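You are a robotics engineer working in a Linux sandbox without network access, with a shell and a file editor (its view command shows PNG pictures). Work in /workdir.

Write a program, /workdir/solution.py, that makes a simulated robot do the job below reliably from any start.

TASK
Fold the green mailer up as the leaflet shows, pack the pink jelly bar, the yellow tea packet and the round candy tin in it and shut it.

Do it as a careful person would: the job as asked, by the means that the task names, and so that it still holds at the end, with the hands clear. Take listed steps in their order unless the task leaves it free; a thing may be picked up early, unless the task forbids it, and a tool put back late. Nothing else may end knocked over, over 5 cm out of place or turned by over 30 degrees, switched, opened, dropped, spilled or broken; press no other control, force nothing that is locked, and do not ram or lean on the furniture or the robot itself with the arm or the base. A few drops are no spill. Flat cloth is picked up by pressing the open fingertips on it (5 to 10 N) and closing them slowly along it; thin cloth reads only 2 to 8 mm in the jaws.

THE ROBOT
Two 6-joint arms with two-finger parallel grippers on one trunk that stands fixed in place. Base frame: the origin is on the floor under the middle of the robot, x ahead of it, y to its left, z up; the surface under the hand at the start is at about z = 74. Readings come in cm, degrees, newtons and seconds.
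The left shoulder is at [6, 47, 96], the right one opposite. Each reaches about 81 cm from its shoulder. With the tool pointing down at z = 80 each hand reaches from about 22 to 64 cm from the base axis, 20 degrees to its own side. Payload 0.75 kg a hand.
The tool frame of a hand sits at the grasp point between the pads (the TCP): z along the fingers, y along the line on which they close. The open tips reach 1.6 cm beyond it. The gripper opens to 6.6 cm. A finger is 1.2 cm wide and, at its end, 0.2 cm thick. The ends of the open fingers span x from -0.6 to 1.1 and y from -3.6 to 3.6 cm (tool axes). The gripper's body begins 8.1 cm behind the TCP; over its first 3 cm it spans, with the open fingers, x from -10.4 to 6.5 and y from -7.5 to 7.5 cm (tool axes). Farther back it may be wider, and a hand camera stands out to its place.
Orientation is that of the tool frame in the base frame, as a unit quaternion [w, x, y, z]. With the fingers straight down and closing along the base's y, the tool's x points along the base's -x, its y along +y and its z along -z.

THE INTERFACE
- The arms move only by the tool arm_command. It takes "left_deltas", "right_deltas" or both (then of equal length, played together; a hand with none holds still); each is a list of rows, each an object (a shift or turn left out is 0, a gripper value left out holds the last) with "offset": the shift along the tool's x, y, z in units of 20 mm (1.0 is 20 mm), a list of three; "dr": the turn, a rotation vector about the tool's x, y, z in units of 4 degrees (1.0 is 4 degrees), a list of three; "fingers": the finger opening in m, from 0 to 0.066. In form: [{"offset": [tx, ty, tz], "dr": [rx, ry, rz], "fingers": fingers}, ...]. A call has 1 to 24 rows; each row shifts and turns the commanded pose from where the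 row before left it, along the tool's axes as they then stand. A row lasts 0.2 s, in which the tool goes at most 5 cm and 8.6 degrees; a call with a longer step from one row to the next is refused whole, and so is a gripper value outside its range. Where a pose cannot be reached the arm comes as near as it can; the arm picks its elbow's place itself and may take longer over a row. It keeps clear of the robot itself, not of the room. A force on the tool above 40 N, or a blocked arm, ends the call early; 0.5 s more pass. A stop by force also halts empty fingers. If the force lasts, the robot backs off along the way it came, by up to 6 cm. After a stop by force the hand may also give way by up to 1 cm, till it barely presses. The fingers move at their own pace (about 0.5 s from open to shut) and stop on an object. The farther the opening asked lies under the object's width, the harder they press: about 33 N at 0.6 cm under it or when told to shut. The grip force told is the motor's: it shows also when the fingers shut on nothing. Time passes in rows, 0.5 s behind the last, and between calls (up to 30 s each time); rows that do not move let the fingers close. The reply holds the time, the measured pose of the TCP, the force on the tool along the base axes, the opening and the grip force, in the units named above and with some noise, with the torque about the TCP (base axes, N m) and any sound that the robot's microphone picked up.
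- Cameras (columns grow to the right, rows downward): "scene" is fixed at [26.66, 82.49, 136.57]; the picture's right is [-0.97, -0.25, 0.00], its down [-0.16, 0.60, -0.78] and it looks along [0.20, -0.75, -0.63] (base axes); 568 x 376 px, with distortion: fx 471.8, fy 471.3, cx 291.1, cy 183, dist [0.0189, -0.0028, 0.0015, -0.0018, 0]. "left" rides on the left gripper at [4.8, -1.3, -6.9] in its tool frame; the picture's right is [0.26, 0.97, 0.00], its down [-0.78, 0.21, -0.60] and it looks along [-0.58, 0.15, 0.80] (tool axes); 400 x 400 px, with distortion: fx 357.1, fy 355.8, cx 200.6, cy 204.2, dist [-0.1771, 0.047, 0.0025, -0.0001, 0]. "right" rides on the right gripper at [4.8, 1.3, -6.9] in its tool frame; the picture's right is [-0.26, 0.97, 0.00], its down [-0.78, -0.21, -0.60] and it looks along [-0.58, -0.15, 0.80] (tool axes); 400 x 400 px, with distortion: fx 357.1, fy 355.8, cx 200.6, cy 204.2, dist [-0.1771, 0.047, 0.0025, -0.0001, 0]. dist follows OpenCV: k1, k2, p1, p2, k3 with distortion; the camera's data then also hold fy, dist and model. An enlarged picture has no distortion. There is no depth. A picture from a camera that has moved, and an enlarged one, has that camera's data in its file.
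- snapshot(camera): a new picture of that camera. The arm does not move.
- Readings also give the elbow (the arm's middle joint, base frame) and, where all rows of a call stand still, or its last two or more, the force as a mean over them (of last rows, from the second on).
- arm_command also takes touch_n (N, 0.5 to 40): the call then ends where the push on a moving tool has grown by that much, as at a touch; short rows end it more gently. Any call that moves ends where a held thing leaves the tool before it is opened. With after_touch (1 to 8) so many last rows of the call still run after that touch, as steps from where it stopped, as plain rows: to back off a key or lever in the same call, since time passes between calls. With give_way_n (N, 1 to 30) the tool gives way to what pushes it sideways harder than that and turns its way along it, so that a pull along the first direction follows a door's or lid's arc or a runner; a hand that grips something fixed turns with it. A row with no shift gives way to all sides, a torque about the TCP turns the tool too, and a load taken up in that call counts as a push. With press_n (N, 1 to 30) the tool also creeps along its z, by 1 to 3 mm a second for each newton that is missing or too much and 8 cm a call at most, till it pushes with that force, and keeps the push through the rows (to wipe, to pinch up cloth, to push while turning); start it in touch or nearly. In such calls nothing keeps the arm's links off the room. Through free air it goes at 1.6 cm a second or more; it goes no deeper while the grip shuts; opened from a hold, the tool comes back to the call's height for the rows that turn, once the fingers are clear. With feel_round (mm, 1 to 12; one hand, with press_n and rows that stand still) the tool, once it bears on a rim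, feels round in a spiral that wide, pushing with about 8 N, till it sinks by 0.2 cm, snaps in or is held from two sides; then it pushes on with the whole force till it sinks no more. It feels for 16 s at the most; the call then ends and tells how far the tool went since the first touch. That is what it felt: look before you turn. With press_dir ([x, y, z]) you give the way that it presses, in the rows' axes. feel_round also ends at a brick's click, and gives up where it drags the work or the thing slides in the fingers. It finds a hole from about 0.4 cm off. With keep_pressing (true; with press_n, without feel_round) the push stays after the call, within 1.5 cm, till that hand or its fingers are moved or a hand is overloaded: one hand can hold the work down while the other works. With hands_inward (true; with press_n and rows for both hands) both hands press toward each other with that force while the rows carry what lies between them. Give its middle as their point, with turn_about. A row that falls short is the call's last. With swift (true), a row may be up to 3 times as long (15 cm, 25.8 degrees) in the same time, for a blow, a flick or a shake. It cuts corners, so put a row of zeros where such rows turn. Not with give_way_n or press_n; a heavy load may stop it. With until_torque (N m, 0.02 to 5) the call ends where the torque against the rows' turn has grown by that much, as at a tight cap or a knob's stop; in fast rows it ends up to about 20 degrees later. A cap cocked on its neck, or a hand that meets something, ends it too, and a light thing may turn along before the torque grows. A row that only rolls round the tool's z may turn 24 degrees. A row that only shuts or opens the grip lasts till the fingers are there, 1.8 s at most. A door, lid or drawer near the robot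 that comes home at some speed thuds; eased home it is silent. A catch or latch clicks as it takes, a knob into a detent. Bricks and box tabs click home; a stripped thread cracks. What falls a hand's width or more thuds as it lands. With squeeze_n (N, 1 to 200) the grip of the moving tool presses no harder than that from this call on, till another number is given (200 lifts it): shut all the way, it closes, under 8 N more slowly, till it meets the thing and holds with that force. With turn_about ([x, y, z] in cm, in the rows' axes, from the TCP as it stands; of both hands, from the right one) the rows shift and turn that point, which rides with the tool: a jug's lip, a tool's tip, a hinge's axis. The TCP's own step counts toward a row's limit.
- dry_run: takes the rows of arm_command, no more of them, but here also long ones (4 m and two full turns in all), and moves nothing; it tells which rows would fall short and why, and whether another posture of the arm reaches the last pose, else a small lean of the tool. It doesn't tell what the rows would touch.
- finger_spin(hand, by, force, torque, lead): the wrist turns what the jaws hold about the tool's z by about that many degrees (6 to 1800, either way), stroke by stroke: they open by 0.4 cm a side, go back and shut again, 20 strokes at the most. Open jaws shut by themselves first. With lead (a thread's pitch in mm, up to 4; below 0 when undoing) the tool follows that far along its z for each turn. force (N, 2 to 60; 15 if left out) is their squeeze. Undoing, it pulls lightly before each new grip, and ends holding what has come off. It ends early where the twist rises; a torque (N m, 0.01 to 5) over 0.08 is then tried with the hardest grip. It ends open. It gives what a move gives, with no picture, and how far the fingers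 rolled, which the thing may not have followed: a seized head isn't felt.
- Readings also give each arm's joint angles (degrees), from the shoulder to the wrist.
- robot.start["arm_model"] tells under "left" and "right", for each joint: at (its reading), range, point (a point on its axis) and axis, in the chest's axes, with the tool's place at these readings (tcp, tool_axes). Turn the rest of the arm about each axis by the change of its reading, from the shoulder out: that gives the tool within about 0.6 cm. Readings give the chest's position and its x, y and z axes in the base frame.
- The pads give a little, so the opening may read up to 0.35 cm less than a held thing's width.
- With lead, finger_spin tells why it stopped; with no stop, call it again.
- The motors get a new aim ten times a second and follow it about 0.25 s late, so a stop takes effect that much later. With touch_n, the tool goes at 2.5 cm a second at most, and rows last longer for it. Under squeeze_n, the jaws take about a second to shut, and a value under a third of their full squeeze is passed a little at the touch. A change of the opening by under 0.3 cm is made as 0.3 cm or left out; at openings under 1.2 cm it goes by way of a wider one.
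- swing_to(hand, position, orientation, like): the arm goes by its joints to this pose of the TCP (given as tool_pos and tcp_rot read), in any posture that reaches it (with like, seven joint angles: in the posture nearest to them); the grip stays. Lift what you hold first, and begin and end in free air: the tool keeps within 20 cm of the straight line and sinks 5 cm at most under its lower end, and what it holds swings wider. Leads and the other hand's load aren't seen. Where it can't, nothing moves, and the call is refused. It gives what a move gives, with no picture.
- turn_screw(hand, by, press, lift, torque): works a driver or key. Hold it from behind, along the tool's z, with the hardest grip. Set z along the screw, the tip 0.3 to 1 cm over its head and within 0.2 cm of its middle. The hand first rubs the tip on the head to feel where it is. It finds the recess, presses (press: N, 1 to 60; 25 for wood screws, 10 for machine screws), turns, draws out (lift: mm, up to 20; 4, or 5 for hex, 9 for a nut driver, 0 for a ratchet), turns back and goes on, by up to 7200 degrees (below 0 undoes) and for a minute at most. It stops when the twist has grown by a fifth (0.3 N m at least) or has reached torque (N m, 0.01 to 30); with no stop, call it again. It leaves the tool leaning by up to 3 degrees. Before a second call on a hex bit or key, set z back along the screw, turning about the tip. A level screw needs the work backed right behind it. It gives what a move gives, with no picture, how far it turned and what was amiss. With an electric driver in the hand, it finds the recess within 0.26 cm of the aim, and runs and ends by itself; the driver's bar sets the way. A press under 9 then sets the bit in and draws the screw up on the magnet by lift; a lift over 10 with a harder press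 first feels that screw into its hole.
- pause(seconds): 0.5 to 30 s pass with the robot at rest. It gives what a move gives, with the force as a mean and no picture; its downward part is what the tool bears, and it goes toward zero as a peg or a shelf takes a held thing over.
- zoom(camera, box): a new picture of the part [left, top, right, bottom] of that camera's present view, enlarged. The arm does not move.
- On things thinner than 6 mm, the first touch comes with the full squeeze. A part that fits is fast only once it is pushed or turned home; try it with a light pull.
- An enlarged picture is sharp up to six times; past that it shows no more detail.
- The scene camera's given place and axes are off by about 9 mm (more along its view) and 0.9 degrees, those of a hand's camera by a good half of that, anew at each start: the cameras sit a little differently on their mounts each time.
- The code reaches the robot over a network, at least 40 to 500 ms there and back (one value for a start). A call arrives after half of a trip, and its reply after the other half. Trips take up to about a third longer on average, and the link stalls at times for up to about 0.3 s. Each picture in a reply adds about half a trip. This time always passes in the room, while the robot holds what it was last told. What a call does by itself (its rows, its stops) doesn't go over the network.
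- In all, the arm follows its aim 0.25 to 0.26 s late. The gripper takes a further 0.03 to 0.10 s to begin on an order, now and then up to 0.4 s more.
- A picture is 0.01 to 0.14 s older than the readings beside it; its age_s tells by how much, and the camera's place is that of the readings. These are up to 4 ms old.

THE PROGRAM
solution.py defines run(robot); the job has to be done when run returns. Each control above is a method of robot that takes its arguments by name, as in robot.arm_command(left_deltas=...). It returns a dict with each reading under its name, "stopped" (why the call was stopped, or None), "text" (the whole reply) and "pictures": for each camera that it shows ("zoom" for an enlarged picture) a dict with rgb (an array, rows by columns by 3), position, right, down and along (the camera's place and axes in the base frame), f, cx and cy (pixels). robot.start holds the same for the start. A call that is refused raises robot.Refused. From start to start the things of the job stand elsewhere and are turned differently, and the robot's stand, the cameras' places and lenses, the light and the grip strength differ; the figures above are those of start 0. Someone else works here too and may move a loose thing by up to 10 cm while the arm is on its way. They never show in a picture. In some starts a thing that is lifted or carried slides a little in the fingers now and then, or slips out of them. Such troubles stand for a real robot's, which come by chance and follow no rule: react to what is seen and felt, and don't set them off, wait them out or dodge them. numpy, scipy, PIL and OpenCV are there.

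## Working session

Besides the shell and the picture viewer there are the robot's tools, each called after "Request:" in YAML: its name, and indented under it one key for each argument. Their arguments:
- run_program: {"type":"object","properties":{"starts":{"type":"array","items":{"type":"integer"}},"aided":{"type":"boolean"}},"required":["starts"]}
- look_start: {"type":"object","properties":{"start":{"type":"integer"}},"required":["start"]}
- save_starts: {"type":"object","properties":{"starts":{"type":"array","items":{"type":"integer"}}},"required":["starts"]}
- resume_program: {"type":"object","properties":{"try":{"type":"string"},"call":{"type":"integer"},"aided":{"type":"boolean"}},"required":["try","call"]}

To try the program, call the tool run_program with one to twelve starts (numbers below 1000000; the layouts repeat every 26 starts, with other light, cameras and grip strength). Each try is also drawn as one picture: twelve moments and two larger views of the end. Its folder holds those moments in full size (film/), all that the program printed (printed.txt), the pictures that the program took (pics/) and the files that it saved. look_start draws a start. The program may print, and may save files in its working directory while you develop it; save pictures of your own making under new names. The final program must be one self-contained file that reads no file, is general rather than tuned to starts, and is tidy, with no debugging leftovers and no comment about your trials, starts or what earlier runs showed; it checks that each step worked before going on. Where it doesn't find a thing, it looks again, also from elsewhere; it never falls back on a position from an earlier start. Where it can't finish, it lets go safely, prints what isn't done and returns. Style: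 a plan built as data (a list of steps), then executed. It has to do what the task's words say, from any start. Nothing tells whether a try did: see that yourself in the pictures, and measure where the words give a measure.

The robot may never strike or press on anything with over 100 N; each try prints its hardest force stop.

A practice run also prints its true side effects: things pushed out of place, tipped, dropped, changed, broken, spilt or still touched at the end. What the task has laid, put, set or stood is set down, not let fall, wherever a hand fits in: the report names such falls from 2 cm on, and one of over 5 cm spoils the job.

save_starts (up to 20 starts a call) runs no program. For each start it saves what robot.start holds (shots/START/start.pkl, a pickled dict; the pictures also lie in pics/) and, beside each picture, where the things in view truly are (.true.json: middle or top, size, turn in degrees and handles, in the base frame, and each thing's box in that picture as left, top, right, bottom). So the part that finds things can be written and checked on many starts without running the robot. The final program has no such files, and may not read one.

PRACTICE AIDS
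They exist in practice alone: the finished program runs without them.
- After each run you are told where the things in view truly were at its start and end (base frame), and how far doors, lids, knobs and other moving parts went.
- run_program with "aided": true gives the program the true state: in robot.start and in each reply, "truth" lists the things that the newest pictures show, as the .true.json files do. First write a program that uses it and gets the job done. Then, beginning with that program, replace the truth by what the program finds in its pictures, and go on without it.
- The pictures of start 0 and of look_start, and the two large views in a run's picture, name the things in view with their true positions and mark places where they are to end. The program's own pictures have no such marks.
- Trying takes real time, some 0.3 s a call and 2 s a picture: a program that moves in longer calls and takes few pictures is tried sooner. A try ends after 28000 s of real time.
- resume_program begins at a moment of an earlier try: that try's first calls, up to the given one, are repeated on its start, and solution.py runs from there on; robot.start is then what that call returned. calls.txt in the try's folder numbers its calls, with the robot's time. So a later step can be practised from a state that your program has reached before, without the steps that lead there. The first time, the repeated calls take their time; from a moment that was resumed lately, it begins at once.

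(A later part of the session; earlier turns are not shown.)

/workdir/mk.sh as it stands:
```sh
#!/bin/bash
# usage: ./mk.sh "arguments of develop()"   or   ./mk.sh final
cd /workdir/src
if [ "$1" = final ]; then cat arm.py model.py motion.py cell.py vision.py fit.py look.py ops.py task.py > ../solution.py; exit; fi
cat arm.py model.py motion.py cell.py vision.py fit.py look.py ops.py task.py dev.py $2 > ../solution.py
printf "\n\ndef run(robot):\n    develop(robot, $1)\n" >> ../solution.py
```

```bash
cd /workdir && cat src/task.py
```

```text
class Packer(Lookout):
    """The steps of the job. Each begins from the mailer as last seen, so it can be tried again."""

    def __init__(self, robot):
        super().__init__(robot)
        self.attempt = 0
        self.style = None
        self.front_rest = 0
        self.items = {}

    def press(self, hand, k, force):
        self.play(press_on(hand, k, force))
        self.staying.add(hand)

    def lift(self, hand):
        self.play(lift_off(hand, self.keys[hand]))
        self.staying.discard(hand)

    def taking(self, hand, style):
        return pinch(hand, style, self.front_rest if self.holder else self.folds["front"])

    def take(self, hand, style):
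        self.play(self.taking(hand, style))
        self.holder, self.style, self.front_rest = hand, style, self.folds["front"]
        self.folds["front"] = max(self.front_rest, HELD)
        self.staying.add(hand)
        self.check_grip()
        self.look()
        self.regrip(hand)

    def check_grip(self):
        arm, (thin, thick) = self.arms[self.holder], (0.1, 0.5) if self.style else (0.55, 1.25)
        if arm.grip < 15:
            self.play(grip_anew(self.holder, self.keys[self.holder]))
        if not thin < arm.width < thick or arm.grip < 15:
            raise Trouble(f"the {self.holder} hand has no grip on the mailer")

    def release(self):
        if self.holder:
            self.play(let_go(self.holder, self.keys[self.holder]))
            self.staying.discard(self.holder)
            self.holder, self.folds["front"] = None, self.front_rest

    def with_front(self, angle):
        """The holding hand's key that has the front wall at this angle."""
        k = self.keys[self.holder]
        x, _, z = key_pose(k)[:3, 1]
        return k if self.fixed else about_front(k, angle - np.degrees(np.arctan2(x, z)) % 180)

    def set_front(self, angle):
        if not self.fixed and gap(key_pose(self.keys[self.holder]), key_pose(self.with_front(angle)))[1] > 1.5:
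            self.follow(self.holder, [self.with_front(angle)], turn=3, rest=True)
            self.folds["front"] = angle

    def fitting(self, hand, styles):
        """Those of these ways to pinch the mailer in which the hand is clear of its other panels."""
        card = self.card_points(front=HELD)
        gaps = [self.clearance(hand, self.box @ key_pose(grip_key(hand, style)), 3.8, card) for style in styles]
        return [style for style, clear in zip(styles, gaps) if clear >= min(max(gaps), 0.4)]

    def best_place(self, moves, hands):
        """Where these hands, keeping their places on the mailer, should draw it for these moves; and the room there."""
        grips = {hand: self.keys[hand] for hand in hands}
        return self.spot([to(hand, k) for hand, k in grips.items()] + moves, grips)

    def bring(self, moves, followed=False):
        """With the hand that grips it, bring the mailer to where these moves have room; says whether it moved."""
        hands = [self.holder, other(self.holder)][:1 + followed]
        place, _ = self.best_place(moves, hands)
        if np.all(place == self.place()):
            return False
        self.drag(place, hands)
        return True

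    def leave_for(self, moves):
        """Where a hand holds the mailer: bring it to where these moves have room, and let go."""
        if self.holder:
            self.bring(let_go(self.holder, self.keys[self.holder]) + moves)
            self.release()
            self.look()

    def pressing(self, hand, points, place):
        """The best way to press flat card at one of these points and draw it to a place: its room, hand and moves."""
        card, way, options = self.card_points(), self.way_to(place), []
        flat, raised = KDTree(card[card[:, 2] < TABLE_Z + 0.6]), card[card[:, 2] > TABLE_Z + 1]
        for n, ((x, y), lean) in enumerate(product(points, (12, 27, 40))):
            k = mirror(key((x, y, 0), 0, (5, lean)), side_of(hand))
            pose, moves = self.box @ key_pose(moved(k, UP)), press_on(hand, k, 9)
            barred = flat.query(apply(self.box, k[POINT]))[0] > 1.2 or self.clearance(hand, pose, 0, raised) < 0.4
            options.append((min(self.hand_rooms(hand, moves, way).min(), 1.5) - n / 40 - 99 * barred, hand, moves))
        return max(options)

    def slide(self, place):
        """Draw the mailer toward a place with a fingertip of each hand, or else of one."""
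        pressings = [self.pressing(hand, DRAW_BY, place) for hand in HANDS]
        if min(pressings)[0] < -0.4:
            place = np.r_[place[:2], self.place()[2]]
            pressings = [max(self.pressing(hand, ((3, 0), (-1.5, 0)), place) for hand in HANDS)]
        for _, _, moves in pressings:
            self.play(moves)
        self.drag(place, [hand for _, hand, _ in pressings], 0)
        for _, hand, _ in pressings:
            self.lift(hand)
        self.look()

    def make_room(self, moves):
        """Leave the mailer standing free where these moves have room."""
        def merit(option):
            taking = self.taking(*option)
            here, there = self.room(taking), self.spot(taking + moves, {option[0]: grip_key(*option)})[1]
            return min(4 * here, here + 0.5, there, 1.8) - options.index(option) / 60

        self.leave_for(moves)
        for slack in (0.3, 0.6, 1.0):
            if self.room(moves) >= min(1.3, self.spot(moves)[1]) - slack:
                break
            options = [(hand, style) for hand in HANDS for style in self.fitting(hand, LEANING + UPRIGHT)]
            best = max(options, key=merit)
            if self.room(self.taking(*best)) < -0.3:
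                self.slide(self.spot(self.taking("left", *UPRIGHT[:1]))[0])
            else:
                self.take(*best)
                self.leave_for(moves)

    def hold(self, hand, work, styles, wall=HELD):
        """Have this hand hold the mailer in one of these ways, with the front wall at this angle, at a place where
        the moves that work(grip) gives have room."""
        def working(k):
            return [along(hand, [k])] + work(k)

        jobs = {style: working(grip_key(hand, style, wall)) for style in self.fitting(hand, styles)}
        rooms = {style: min(self.spot([to(hand, grip_key(hand, style))] + job)[1], 1.6) for style, job in jobs.items()}
        style = max(jobs, key=lambda style: rooms[style] - styles.index(style) / 12)
        taking, enough = self.taking(hand, style), min(rooms[style] - 0.4, 0.6)
        if self.holder != hand or self.style not in styles or self.best_place(working(self.with_front(wall)), [hand])[1] < enough:
            self.leave_for(taking + jobs[style])
            if self.room(taking) < 0.6 or self.spot(taking[-1:] + jobs[style], {hand: grip_key(hand, style)})[1] < enough:
                self.make_room(taking + jobs[style])
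                self.make_room(taking)
            self.take(hand, style)
        self.check_grip()
        self.regrip(hand)
        moved_it = self.bring(working(self.with_front(wall)))
        self.set_front(wall)
        if moved_it:
            self.look()

    def work(self, holder, moves, styles):
        """Hold the mailer and make these moves, which are worked out anew from the last look."""
        self.hold(holder, moves, styles)
        self.play(moves(self.keys[holder]))

    def explore(self):
        for hand in HANDS:
            self.arms.settle(hand)
        views = [View(self.robot.snapshot(camera=name)["pictures"][name]) for name in ("scene", *HANDS)]
        place, seen = find_blank(views, (38, 5), 28, range(-180, 180, 4))
        if seen < 300:
            for hand in HANDS:
                self.park(hand)
            raise Trouble("the flat mailer is not found")
        self.box = standing(place)
        self.leaflet_x = max(59, self.card_points()[:, 0].max())
        views = self.calibrate(11 + 2 * self.attempt)
        self.table_x, self.leaflet_x, self.board = survey(views, self.box)
        self.things["board"] = apply(self.board, slab(BOARD))

    def slide_for(self, moves):
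        """Draw the flat mailer to where these moves have room."""
        for enough in (1.2, 0.6, 0.3, 0):
            place, _ = self.spot(moves, None, range(-5, 21, 5), enough)
            if np.all(place == self.place()):
                break
            self.slide(place)

    def start_front(self):
        push, down = (12, 2.5) if self.folds["front"] > 6 else ((12, 5), (13, 3.5), (13, 6.5))[self.attempt % 3]
        creasing = press_on("left", HOLD_FRONT, 15) + crease_front()
        self.slide_for(press_on("left", HOLD_FLAT, 18) + flick_front(push, down) + creasing)
        self.press("left", HOLD_FLAT, 22)
        self.look()
        self.play(flick_front(push, down))
        self.lift("left")

    def crease_front(self):
        moves = press_on("left", HOLD_FRONT, 15) + crease_front()
        if self.room(moves) < -0.3:
            self.slide_for(moves)
        self.press("left", HOLD_FRONT, 15)
        self.look()
        self.play(crease_front())
        self.lift("left")

    def raise_back(self):
        self.hold("right", lambda grip: under_lid(grip) + press_on("right", HOLD_BACK, 15) + raise_back(),
                  LEANING, self.folds["front"] + 8)
        self.play(under_lid(self.keys["right"]))
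        self.release()
        self.press("right", HOLD_BACK, 15)
        self.play(raise_back())
        self.lift("right")

    def crease_back(self):
        def creasing(lean):
            return [to("right", back_key(112, lean)), along("right", [back_key(160, lean)])]

        rest, hold = self.folds["back"], press_on("right", HOLD_STRIP, 16)
        self.make_room(hold + lay_back(rest) + creasing(40) + ease_back())
        self.press("right", HOLD_STRIP, 16)
        self.play(lay_back(self.folds["back"]))
        self.staying.add("left")
        self.lift("right")
        self.look({"back": 145})
        start = self.folds["back"]
        lean = max((32, 40, 48, 24, 56), key=lambda lean: min(self.room(creasing(lean)), 1))
        self.play([to("right", back_key(start - 25, lean)), along("right", [back_key(start, lean)], step=1.0)])
        with suppress(Stopped):
            for stage in range(1, 12):
                self.follow("right", [back_key(start + 3 * stage, lean, min(4 + 1.5 * stage, 20))] * 2, step=1.0)
                tip = apply(inverse(self.box) @ self.arms["right"].true, cuboid((-0.35, 0.85), (-0.2, 0.2), TIP[2:]))
                pressed = np.degrees(np.arctan2(tip[:, 2] - CARD, tip[:, 0] - 5.15)).max()
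                if pressed > 157 + 2 * self.attempt or np.linalg.norm(self.arms["right"].force) > 30:
                    break
        self.follow("right", [back_key(start, lean), back_key(start - 25, lean)], step=1.0)
        self.press("right", HOLD_STRIP, 16)
        self.play(ease_back())
        self.staying.discard("left")
        self.lift("right")
        self.folds.update({"left back ear": -20, "right back ear": -20})

    def fold_ears(self, hand):
        def moves(_):
            ears = [(end, self.folds[wall], self.folds[f"{hand} {wall} ear"]) for end, wall in ((1, "back"), (-1, "front"))]
            return sum((fold_ear(hand, end, HELD if end < 0 else wall, ear) for end, wall, ear in ears if ear < 84), [])

        self.work(other(hand), moves, LEANING)

    def start_side(self, side):
        """Roll the mailer onto this side's strip, which starts the outer wall's fold."""
        def moves(grip):
            return rock("left", grip, side_of(side), 62 + 3 * min(self.attempt, 3))

        if min(self.folds[ear] for ear in ears(side)) < 60:
            self.fold_ears(side)
        wall = min((self.front_rest if self.holder else self.folds["front"]) + 4, HELD)
        self.hold("left", moves, UPRIGHT if side == "left" else LEANING, wall)
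        self.make_way("left", [], self.card_points()[::9] + 14 * UP)
        self.play(moves(self.keys["left"]))

    def roll_side(self, hand):
        outer, slope = np.cumsum([self.folds[f"{hand} {part}"] for part in ("outer", "top", "inner")])[[0, 2]]
        first, then = (raise_strip(hand), curl_strip(hand)) if slope < 125 else (take_curled(hand, outer, slope), [])
        if self.folds["back"] < 87:
            first = right_back(hand, self.folds["back"]) + first
        rest = then + roll_strip(hand) + close_strip(hand) + seat_tab(hand) + leave_strip(hand)
        whole = self.spot([to(other(hand), grip_key(other(hand), *ASIDE))] + first + rest)[1] > 0.4
        self.hold(other(hand), lambda _: first + rest * int(whole), ASIDE)
        self.play(first)
        if not whole:
            self.bring(rest, followed=True)
        self.arms.text = ""
        self.play(then + roll_strip(hand))
        for opening in (0.8, 0.7, 0.85, 0.8):
            with suppress(Stopped):
                self.play(close_strip(hand))
                if self.arms[hand].width < 1.2:
                    self.play(seat_tab(hand, opening))
            if "click" in self.arms.text:
                break
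            self.play(lower_strip(hand, self.arms[hand].width + 0.3))
        self.play(leave_strip(hand))
        if "click" not in self.arms.text:
            raise Trouble(f"the {hand} side wall has not clicked home")

    def open_lid(self):
        self.work("left", lambda _: open_lid("right", self.folds["lid"]), ASIDE + LEANING[:3])

    def fold_flap(self):
        self.work("left", lambda _: fold_flap("right", self.folds["lid"], self.folds["flap"]), BY_SIDE)

    def bend_wing(self, hand):
        def moves(_):
            return bend_wing(hand, self.folds["lid"], self.folds[hand + " wing"])

        self.hold(other(hand), lambda grip: moves(grip) + fold_wing(hand, self.folds["lid"]), BY_SIDE)
        self.play(moves(None))

    def fold_wing(self, hand):
        self.work(other(hand), lambda _: fold_wing(hand, self.folds["lid"], self.folds[hand + " wing"]), BY_SIDE)

    def raise_lid(self):
        """Lift a half shut lid. Under a low one there is no room to grip the mailer, so a fingertip holds it down."""
        def moves(_):
            ways = [raise_lid("left", self.folds["lid"], self.folds["flap"], (back, 59)) for back in (8, 15, 22, 0)]
            return max(ways, key=lambda way: min(self.room(way), 1))

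        if self.folds["lid"] < 42:
            self.work("right", moves, BY_SIDE)
        else:
            self.press("right", mirror(HOLD_WALL, -1), 16)
            self.play(moves(None))
            self.lift("right")
        self.look({"lid": -10})

    def shut_lid(self):
        def tip():
            return tip_lid("left", self.folds["lid"], self.folds["flap"])

        if self.folds["lid"] > 72:
            self.play([to("left", lid_tip("left", self.folds["lid"], 7, 0, 5.5, 3))] + press_lid("left")[1:])
            return
        for _ in range(3):
            if self.folds["lid"] > 4:
                self.raise_lid()
        for hand in HANDS:
            if self.folds[hand + " wing"] < 82:
                self.fold_wing(hand)
                self.look({hand + " wing": 92})
        rest = lower_lid("left") + press_lid("left")
        self.hold("right", lambda grip: let_go("right", grip) + tip() + rest, BY_SIDE)
        self.play(tip())
        self.release()
        self.folds.update(lid=25, flap=124)
        self.park("right")
        self.play(rest)

    def level_at(self, point):
        """The height of what a thing at this point would stand on."""
        if np.all(np.abs(apply(inverse(self.board), point)[:2]) < np.array(BOARD[:2]) / 2):
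            return TABLE_Z + BOARD[2]
        return TABLE_Z + CARD * np.all(np.abs(apply(inverse(self.box), point)[:2]) < (5.15, 7.6))

    def note(self, view, name, near, span):
        """Look for an item in a view and keep its pose; says whether it is there."""
        pose = find_item(view, name, near, span, self.level_at(near))
        if pose is not None and pose[2, 3] != self.level_at(pose[:3, 3]):
            pose = find_item(view, name, pose[:3, 3], 4, self.level_at(pose[:3, 3]))
        if pose is not None:
            self.items[name] = pose
            self.things[name] = apply(pose, slab(ITEMS[name]))
        return pose is not None

    def find(self, name):
        """Look from above: over the board, on the way to the mailer, and round them; says whether the item is seen."""
        board, box = self.board[:3, 3], self.box[:3, 3]
        round_board = [board + shift for shift in ((-10, 0, 0), (10, 0, 0), (0, -12, 0))]
        for target, first in product((board, (board + box) / 2, box, *round_board), (0, 5)):
            with suppress(Trouble):
                self.turn_to("right", target, FROM_ABOVE[first:])
                view = self.shot("right")
                for neighbour in set(ITEMS) - set(self.packed) - {name}:
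                    self.note(view, neighbour, target, 20)
                if self.note(view, name, target, 20):
                    return True
        return False

    def grasp(self, name):
        """The hand's pose for the best of the ways to take an item."""
        arm, size = self.arms["right"], ITEMS[name]
        cloud = np.vstack([self.card_points(), *(points for thing, points in self.things.items() if thing not in (name, "board"))])
        options = []
        for turn, tilt in product(range(0, 360, 20 if name == "candy tin" else 180), (0, -10, 10, -18, 18)):
            hold = frame(rx(np.radians(tilt)), (0, 0, 0.4 + abs(tilt) / 20)) @ key_pose(item_key(0, 0, -0.4, 0))
            pose = self.items[name] @ frame(rz(np.radians(turn))) @ hold
            if all(arm.allows(arm.kin.solve(frame(p=up * UP) @ pose), OPEN) for up in (0, 8)):
                twist = abs(np.degrees(arm.kin.solve(pose)[5]))
                clear = min(self.clearance("right", pose, min(size[1] + 2.2, OPEN), cloud), 0.8)
                options.append((clear - abs(tilt) / 20 - (twist / 160) ** 4 - gap(arm.true, pose)[1] / 600, pose))
        if not options:
            raise Trouble(f"the {name} is out of reach")
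        return max(options, key=lambda option: option[0])[1]

    def pick(self, name):
        """Come down on an item, looking at it on the way, and lift it."""
        arm, size = self.arms["right"], ITEMS[name]
        self.idle.discard("right")
        pose = self.grasp(name)
        for _ in range(5):
            self.reach("right", frame(p=5 * UP) @ pose, OPEN)
            if not self.note(self.shot("right"), name, self.items[name][:3, 3], 5) and not self.find(name):
                raise Trouble(f"the {name} is gone")
            pose = self.grasp(name)
            if np.all(np.array(gap(arm.true, frame(p=5 * UP) @ pose)) < (1.5, 22)):
                break
        else:
            raise Trouble(f"the {name} does not lie still")
        opening = min(size[1] + 2.2, OPEN)
        self.arms.play({"right": line(arm.true, frame(p=2.5 * UP) @ pose, 1.5) + line(frame(p=2.5 * UP) @ pose, pose, 1.0)},
                       {"right": opening})
        self.arms.play({"right": [pose] * 2}, {"right": 0}, rest=False, squeeze_n=10 if name == "candy tin" else 4.5)
        for _ in range(3):
            if arm.width > size[1] + 0.1:
                self.arms.take(self.robot.pause(seconds=1))
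        self.things.pop(name)
        self.arms.play({"right": line(pose, frame(p=2.5 * UP) @ pose, 1.3)}, rest=False)

    def check_held(self, name):
        if not -0.7 < self.arms["right"].width - ITEMS[name][1] < 0.5:
            raise Trouble(f"the {name} is not in the hand")

    def carry_in(self, name, y, level):
        size = ITEMS[name]
        self.pick(name)
        self.check_held(name)
        body = apply(inverse(key_pose(item_key(0, 0, 0, 0))), block(size))
        self.load["right"] = hull_planes(body), body
        self.staying.add("right")
        self.look()
        for move in put_in(size, y, level):
            if self.arms["right"].opening == 0:
                self.check_held(name)
            self.play([move])
        self.load.clear()
        self.staying.discard("right")

    def inside(self, pose):
        return pose is not None and np.all(np.abs(apply(inverse(self.box), pose[:3, 3])[:2]) < (3.2, 6.2))

    def seen_inside(self, name, level):
        self.turn_to("right", self.box[:3, 3], FROM_ABOVE)
        return self.inside(find_item(self.shot("right"), name, self.box[:3, 3], 8, TABLE_Z + level))

    def pack(self, name, y, level):
        if name not in self.packed:
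            self.make_room(put_in(ITEMS[name], y, level) + pinch("left", *BY_SIDE))
            if not self.find(name):
                raise Trouble(f"the {name} is not found")
            if not self.inside(self.items[name]):
                self.carry_in(name, y, level)
            self.packed.append(name)
        if not self.seen_inside(name, level) and self.find(name) and not self.inside(self.items[name]):
            self.packed.remove(name)
            raise Trouble(f"the {name} lies outside the mailer")
        self.things.pop(name, None)

    def check(self, goal):
        """Look at the folds that a step should have made; gives what is amiss, or None."""
        for ways in (LOOKS, LOOKS[::-1]):
            self.look({name: expected for name, (expected, _, _) in goal.items()}, ways)
            faults = [name for name, (_, low, high) in goal.items() if not low <= self.folds[name] <= high]
            if not faults:
                break
        else:
            return f"the {faults[0]} panel stands at {self.folds[faults[0]]:.0f} degrees"
        for side in HANDS:
            if f"{side} top" in goal:
                self.fixed |= {name: goal[name][0] for name in locked(side)} | dict.fromkeys(["front", "back", *ears(side)], 90)
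                self.folds |= self.fixed
                self.front_rest = 90

    def back_off(self, hand):
        """Open the fingers a little and draw the hand away from whatever it touches."""
        arm = self.arms[hand]
        start, inward = arm.true, unit((arm.kin.shoulder - arm.true[:3, 3]) * [1, 1, 0])
        for shift in (UP - 6 * start[:3, 2], 6 * UP, 5 * UP + 3 * inward, 5 * UP + (3, 0, 0)):
            with suppress(Trouble):
                self.arms.play({hand: [start] * 3 + line(start, frame(p=shift) @ start, 1.5)},
                               {hand: arm.width + 2}, squeeze_n=200)
                break
        self.idle.add(hand)

    def let_all_go(self):
        for hand in sorted(set(HANDS) - self.idle, key=lambda hand: hand in self.staying):
            self.back_off(hand)
        if self.holder:
            self.holder, self.folds["front"] = None, self.front_rest
        self.staying.clear()
        self.load.clear()


def locked(side):
    """A side wall that has not locked springs back, so its outer panel tells."""
    return {f"{side} outer": (90, 83, 98), f"{side} top": (81, -10, 125), f"{side} inner": (98, -10, 135)}


def ears(side, least=83):
    return {f"{side} {wall} ear": (89, least, 125) for wall in ("front", "back")}


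def started(side):
    return {f"{side} outer": (25, 16, 100)} | ears(side, 60)


# Each step: what it does, its method and arguments, and the folds that must be seen after it (expected, least, most).
PLAN = [
    ("find the mailer and the board", Packer.explore, (), {}),
    ("start the front wall's fold", Packer.start_front, (), {"front": (23, 16, 110)}),
    ("fold the front wall up", Packer.crease_front, (), {"front": (77, 62, 100)}),
    ("start the back wall's fold", Packer.raise_back, (), {"back": (40, 28, 100)}),
    ("fold the back wall up", Packer.crease_back, (), {"back": (89, 82, 97)}),
    ("fold the left ears in", Packer.fold_ears, ("left",), ears("left")),
    ("fold the right ears in", Packer.fold_ears, ("right",), ears("right")),
    ("start the right side wall's fold", Packer.start_side, ("right",), started("right")),
    ("roll the right side wall in and lock it", Packer.roll_side, ("right",), locked("right")),
    ("lean the lid back", Packer.open_lid, (), {"lid": (-14, -30, -6)}),
    ("start the left side wall's fold", Packer.start_side, ("left",), started("left")),
    ("roll the left side wall in and lock it", Packer.roll_side, ("left",), locked("left")),
    ("pack the jelly bar", Packer.pack, ("jelly bar", 2.8, CARD), {}),
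    ("pack the tea packet", Packer.pack, ("tea packet", -2.3, CARD), {}),
    ("pack the candy tin", Packer.pack, ("candy tin", 0, 2.1), {}),
    ("fold the flap in", Packer.fold_flap, (), {"flap": (57, 40, 80)}),
    ("start the right wing's fold", Packer.bend_wing, ("right",), {"right wing": (43, 30, 110)}),
    ("fold the right wing in", Packer.fold_wing, ("right",), {"right wing": (92, 84, 115)}),
    ("start the left wing's fold", Packer.bend_wing, ("left",), {"left wing": (43, 30, 110)}),
    ("fold the left wing in", Packer.fold_wing, ("left",), {"left wing": (92, 84, 115)}),
    ("shut the lid", Packer.shut_lid, (), {"lid": (90, 85, 100), "flap": (88, 50, 130)}),
]


def carry_out(packer, step, arguments, goal):
    """Try a step a few times; gives what was amiss the last time, or None once it has worked."""
    for packer.attempt in range(7):
        try:
            if packer.attempt and packer.board is not None and not packer.check(goal) and goal:
                return None
            step(packer, *arguments)
            if goal and (fault := packer.check(goal)):
                raise Trouble(fault)
            return None
        except Exception as trouble:
            amiss = trouble
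            packer.let_all_go()
    return amiss


def run(robot):
    packer = Packer(robot)
    for number, (_, *step) in enumerate(PLAN):
        if amiss := carry_out(packer, *step):
            print(f"Stopped: {amiss}. Not done: " + "; ".join(words for words, *_ in PLAN[number:]) + ".")
            break
    for hand in HANDS:
        with suppress(Trouble):
            packer.park(hand)
```

```bash
cd /workdir && grep -n "HOLD_WALL" src/*.py && sed -i 's/^\(HOLD_WALL = key((-3.5, \)7.9/\17.7/' src/ops.py && grep -n "^HOLD_WALL" src/ops.py && cp -r src old/src_076 && ./mk.sh "" && tail -3 solution.py
```

```text
src/ops.py:145:HOLD_WALL = key((-3.5, 7.9, 5.8), -90, (0, 50))
src/task.py:302:            self.press("right", mirror(HOLD_WALL, -1), 16)
145:HOLD_WALL = key((-3.5, 7.7, 5.8), -90, (0, 50))

def run(robot):
    develop(robot, )
```

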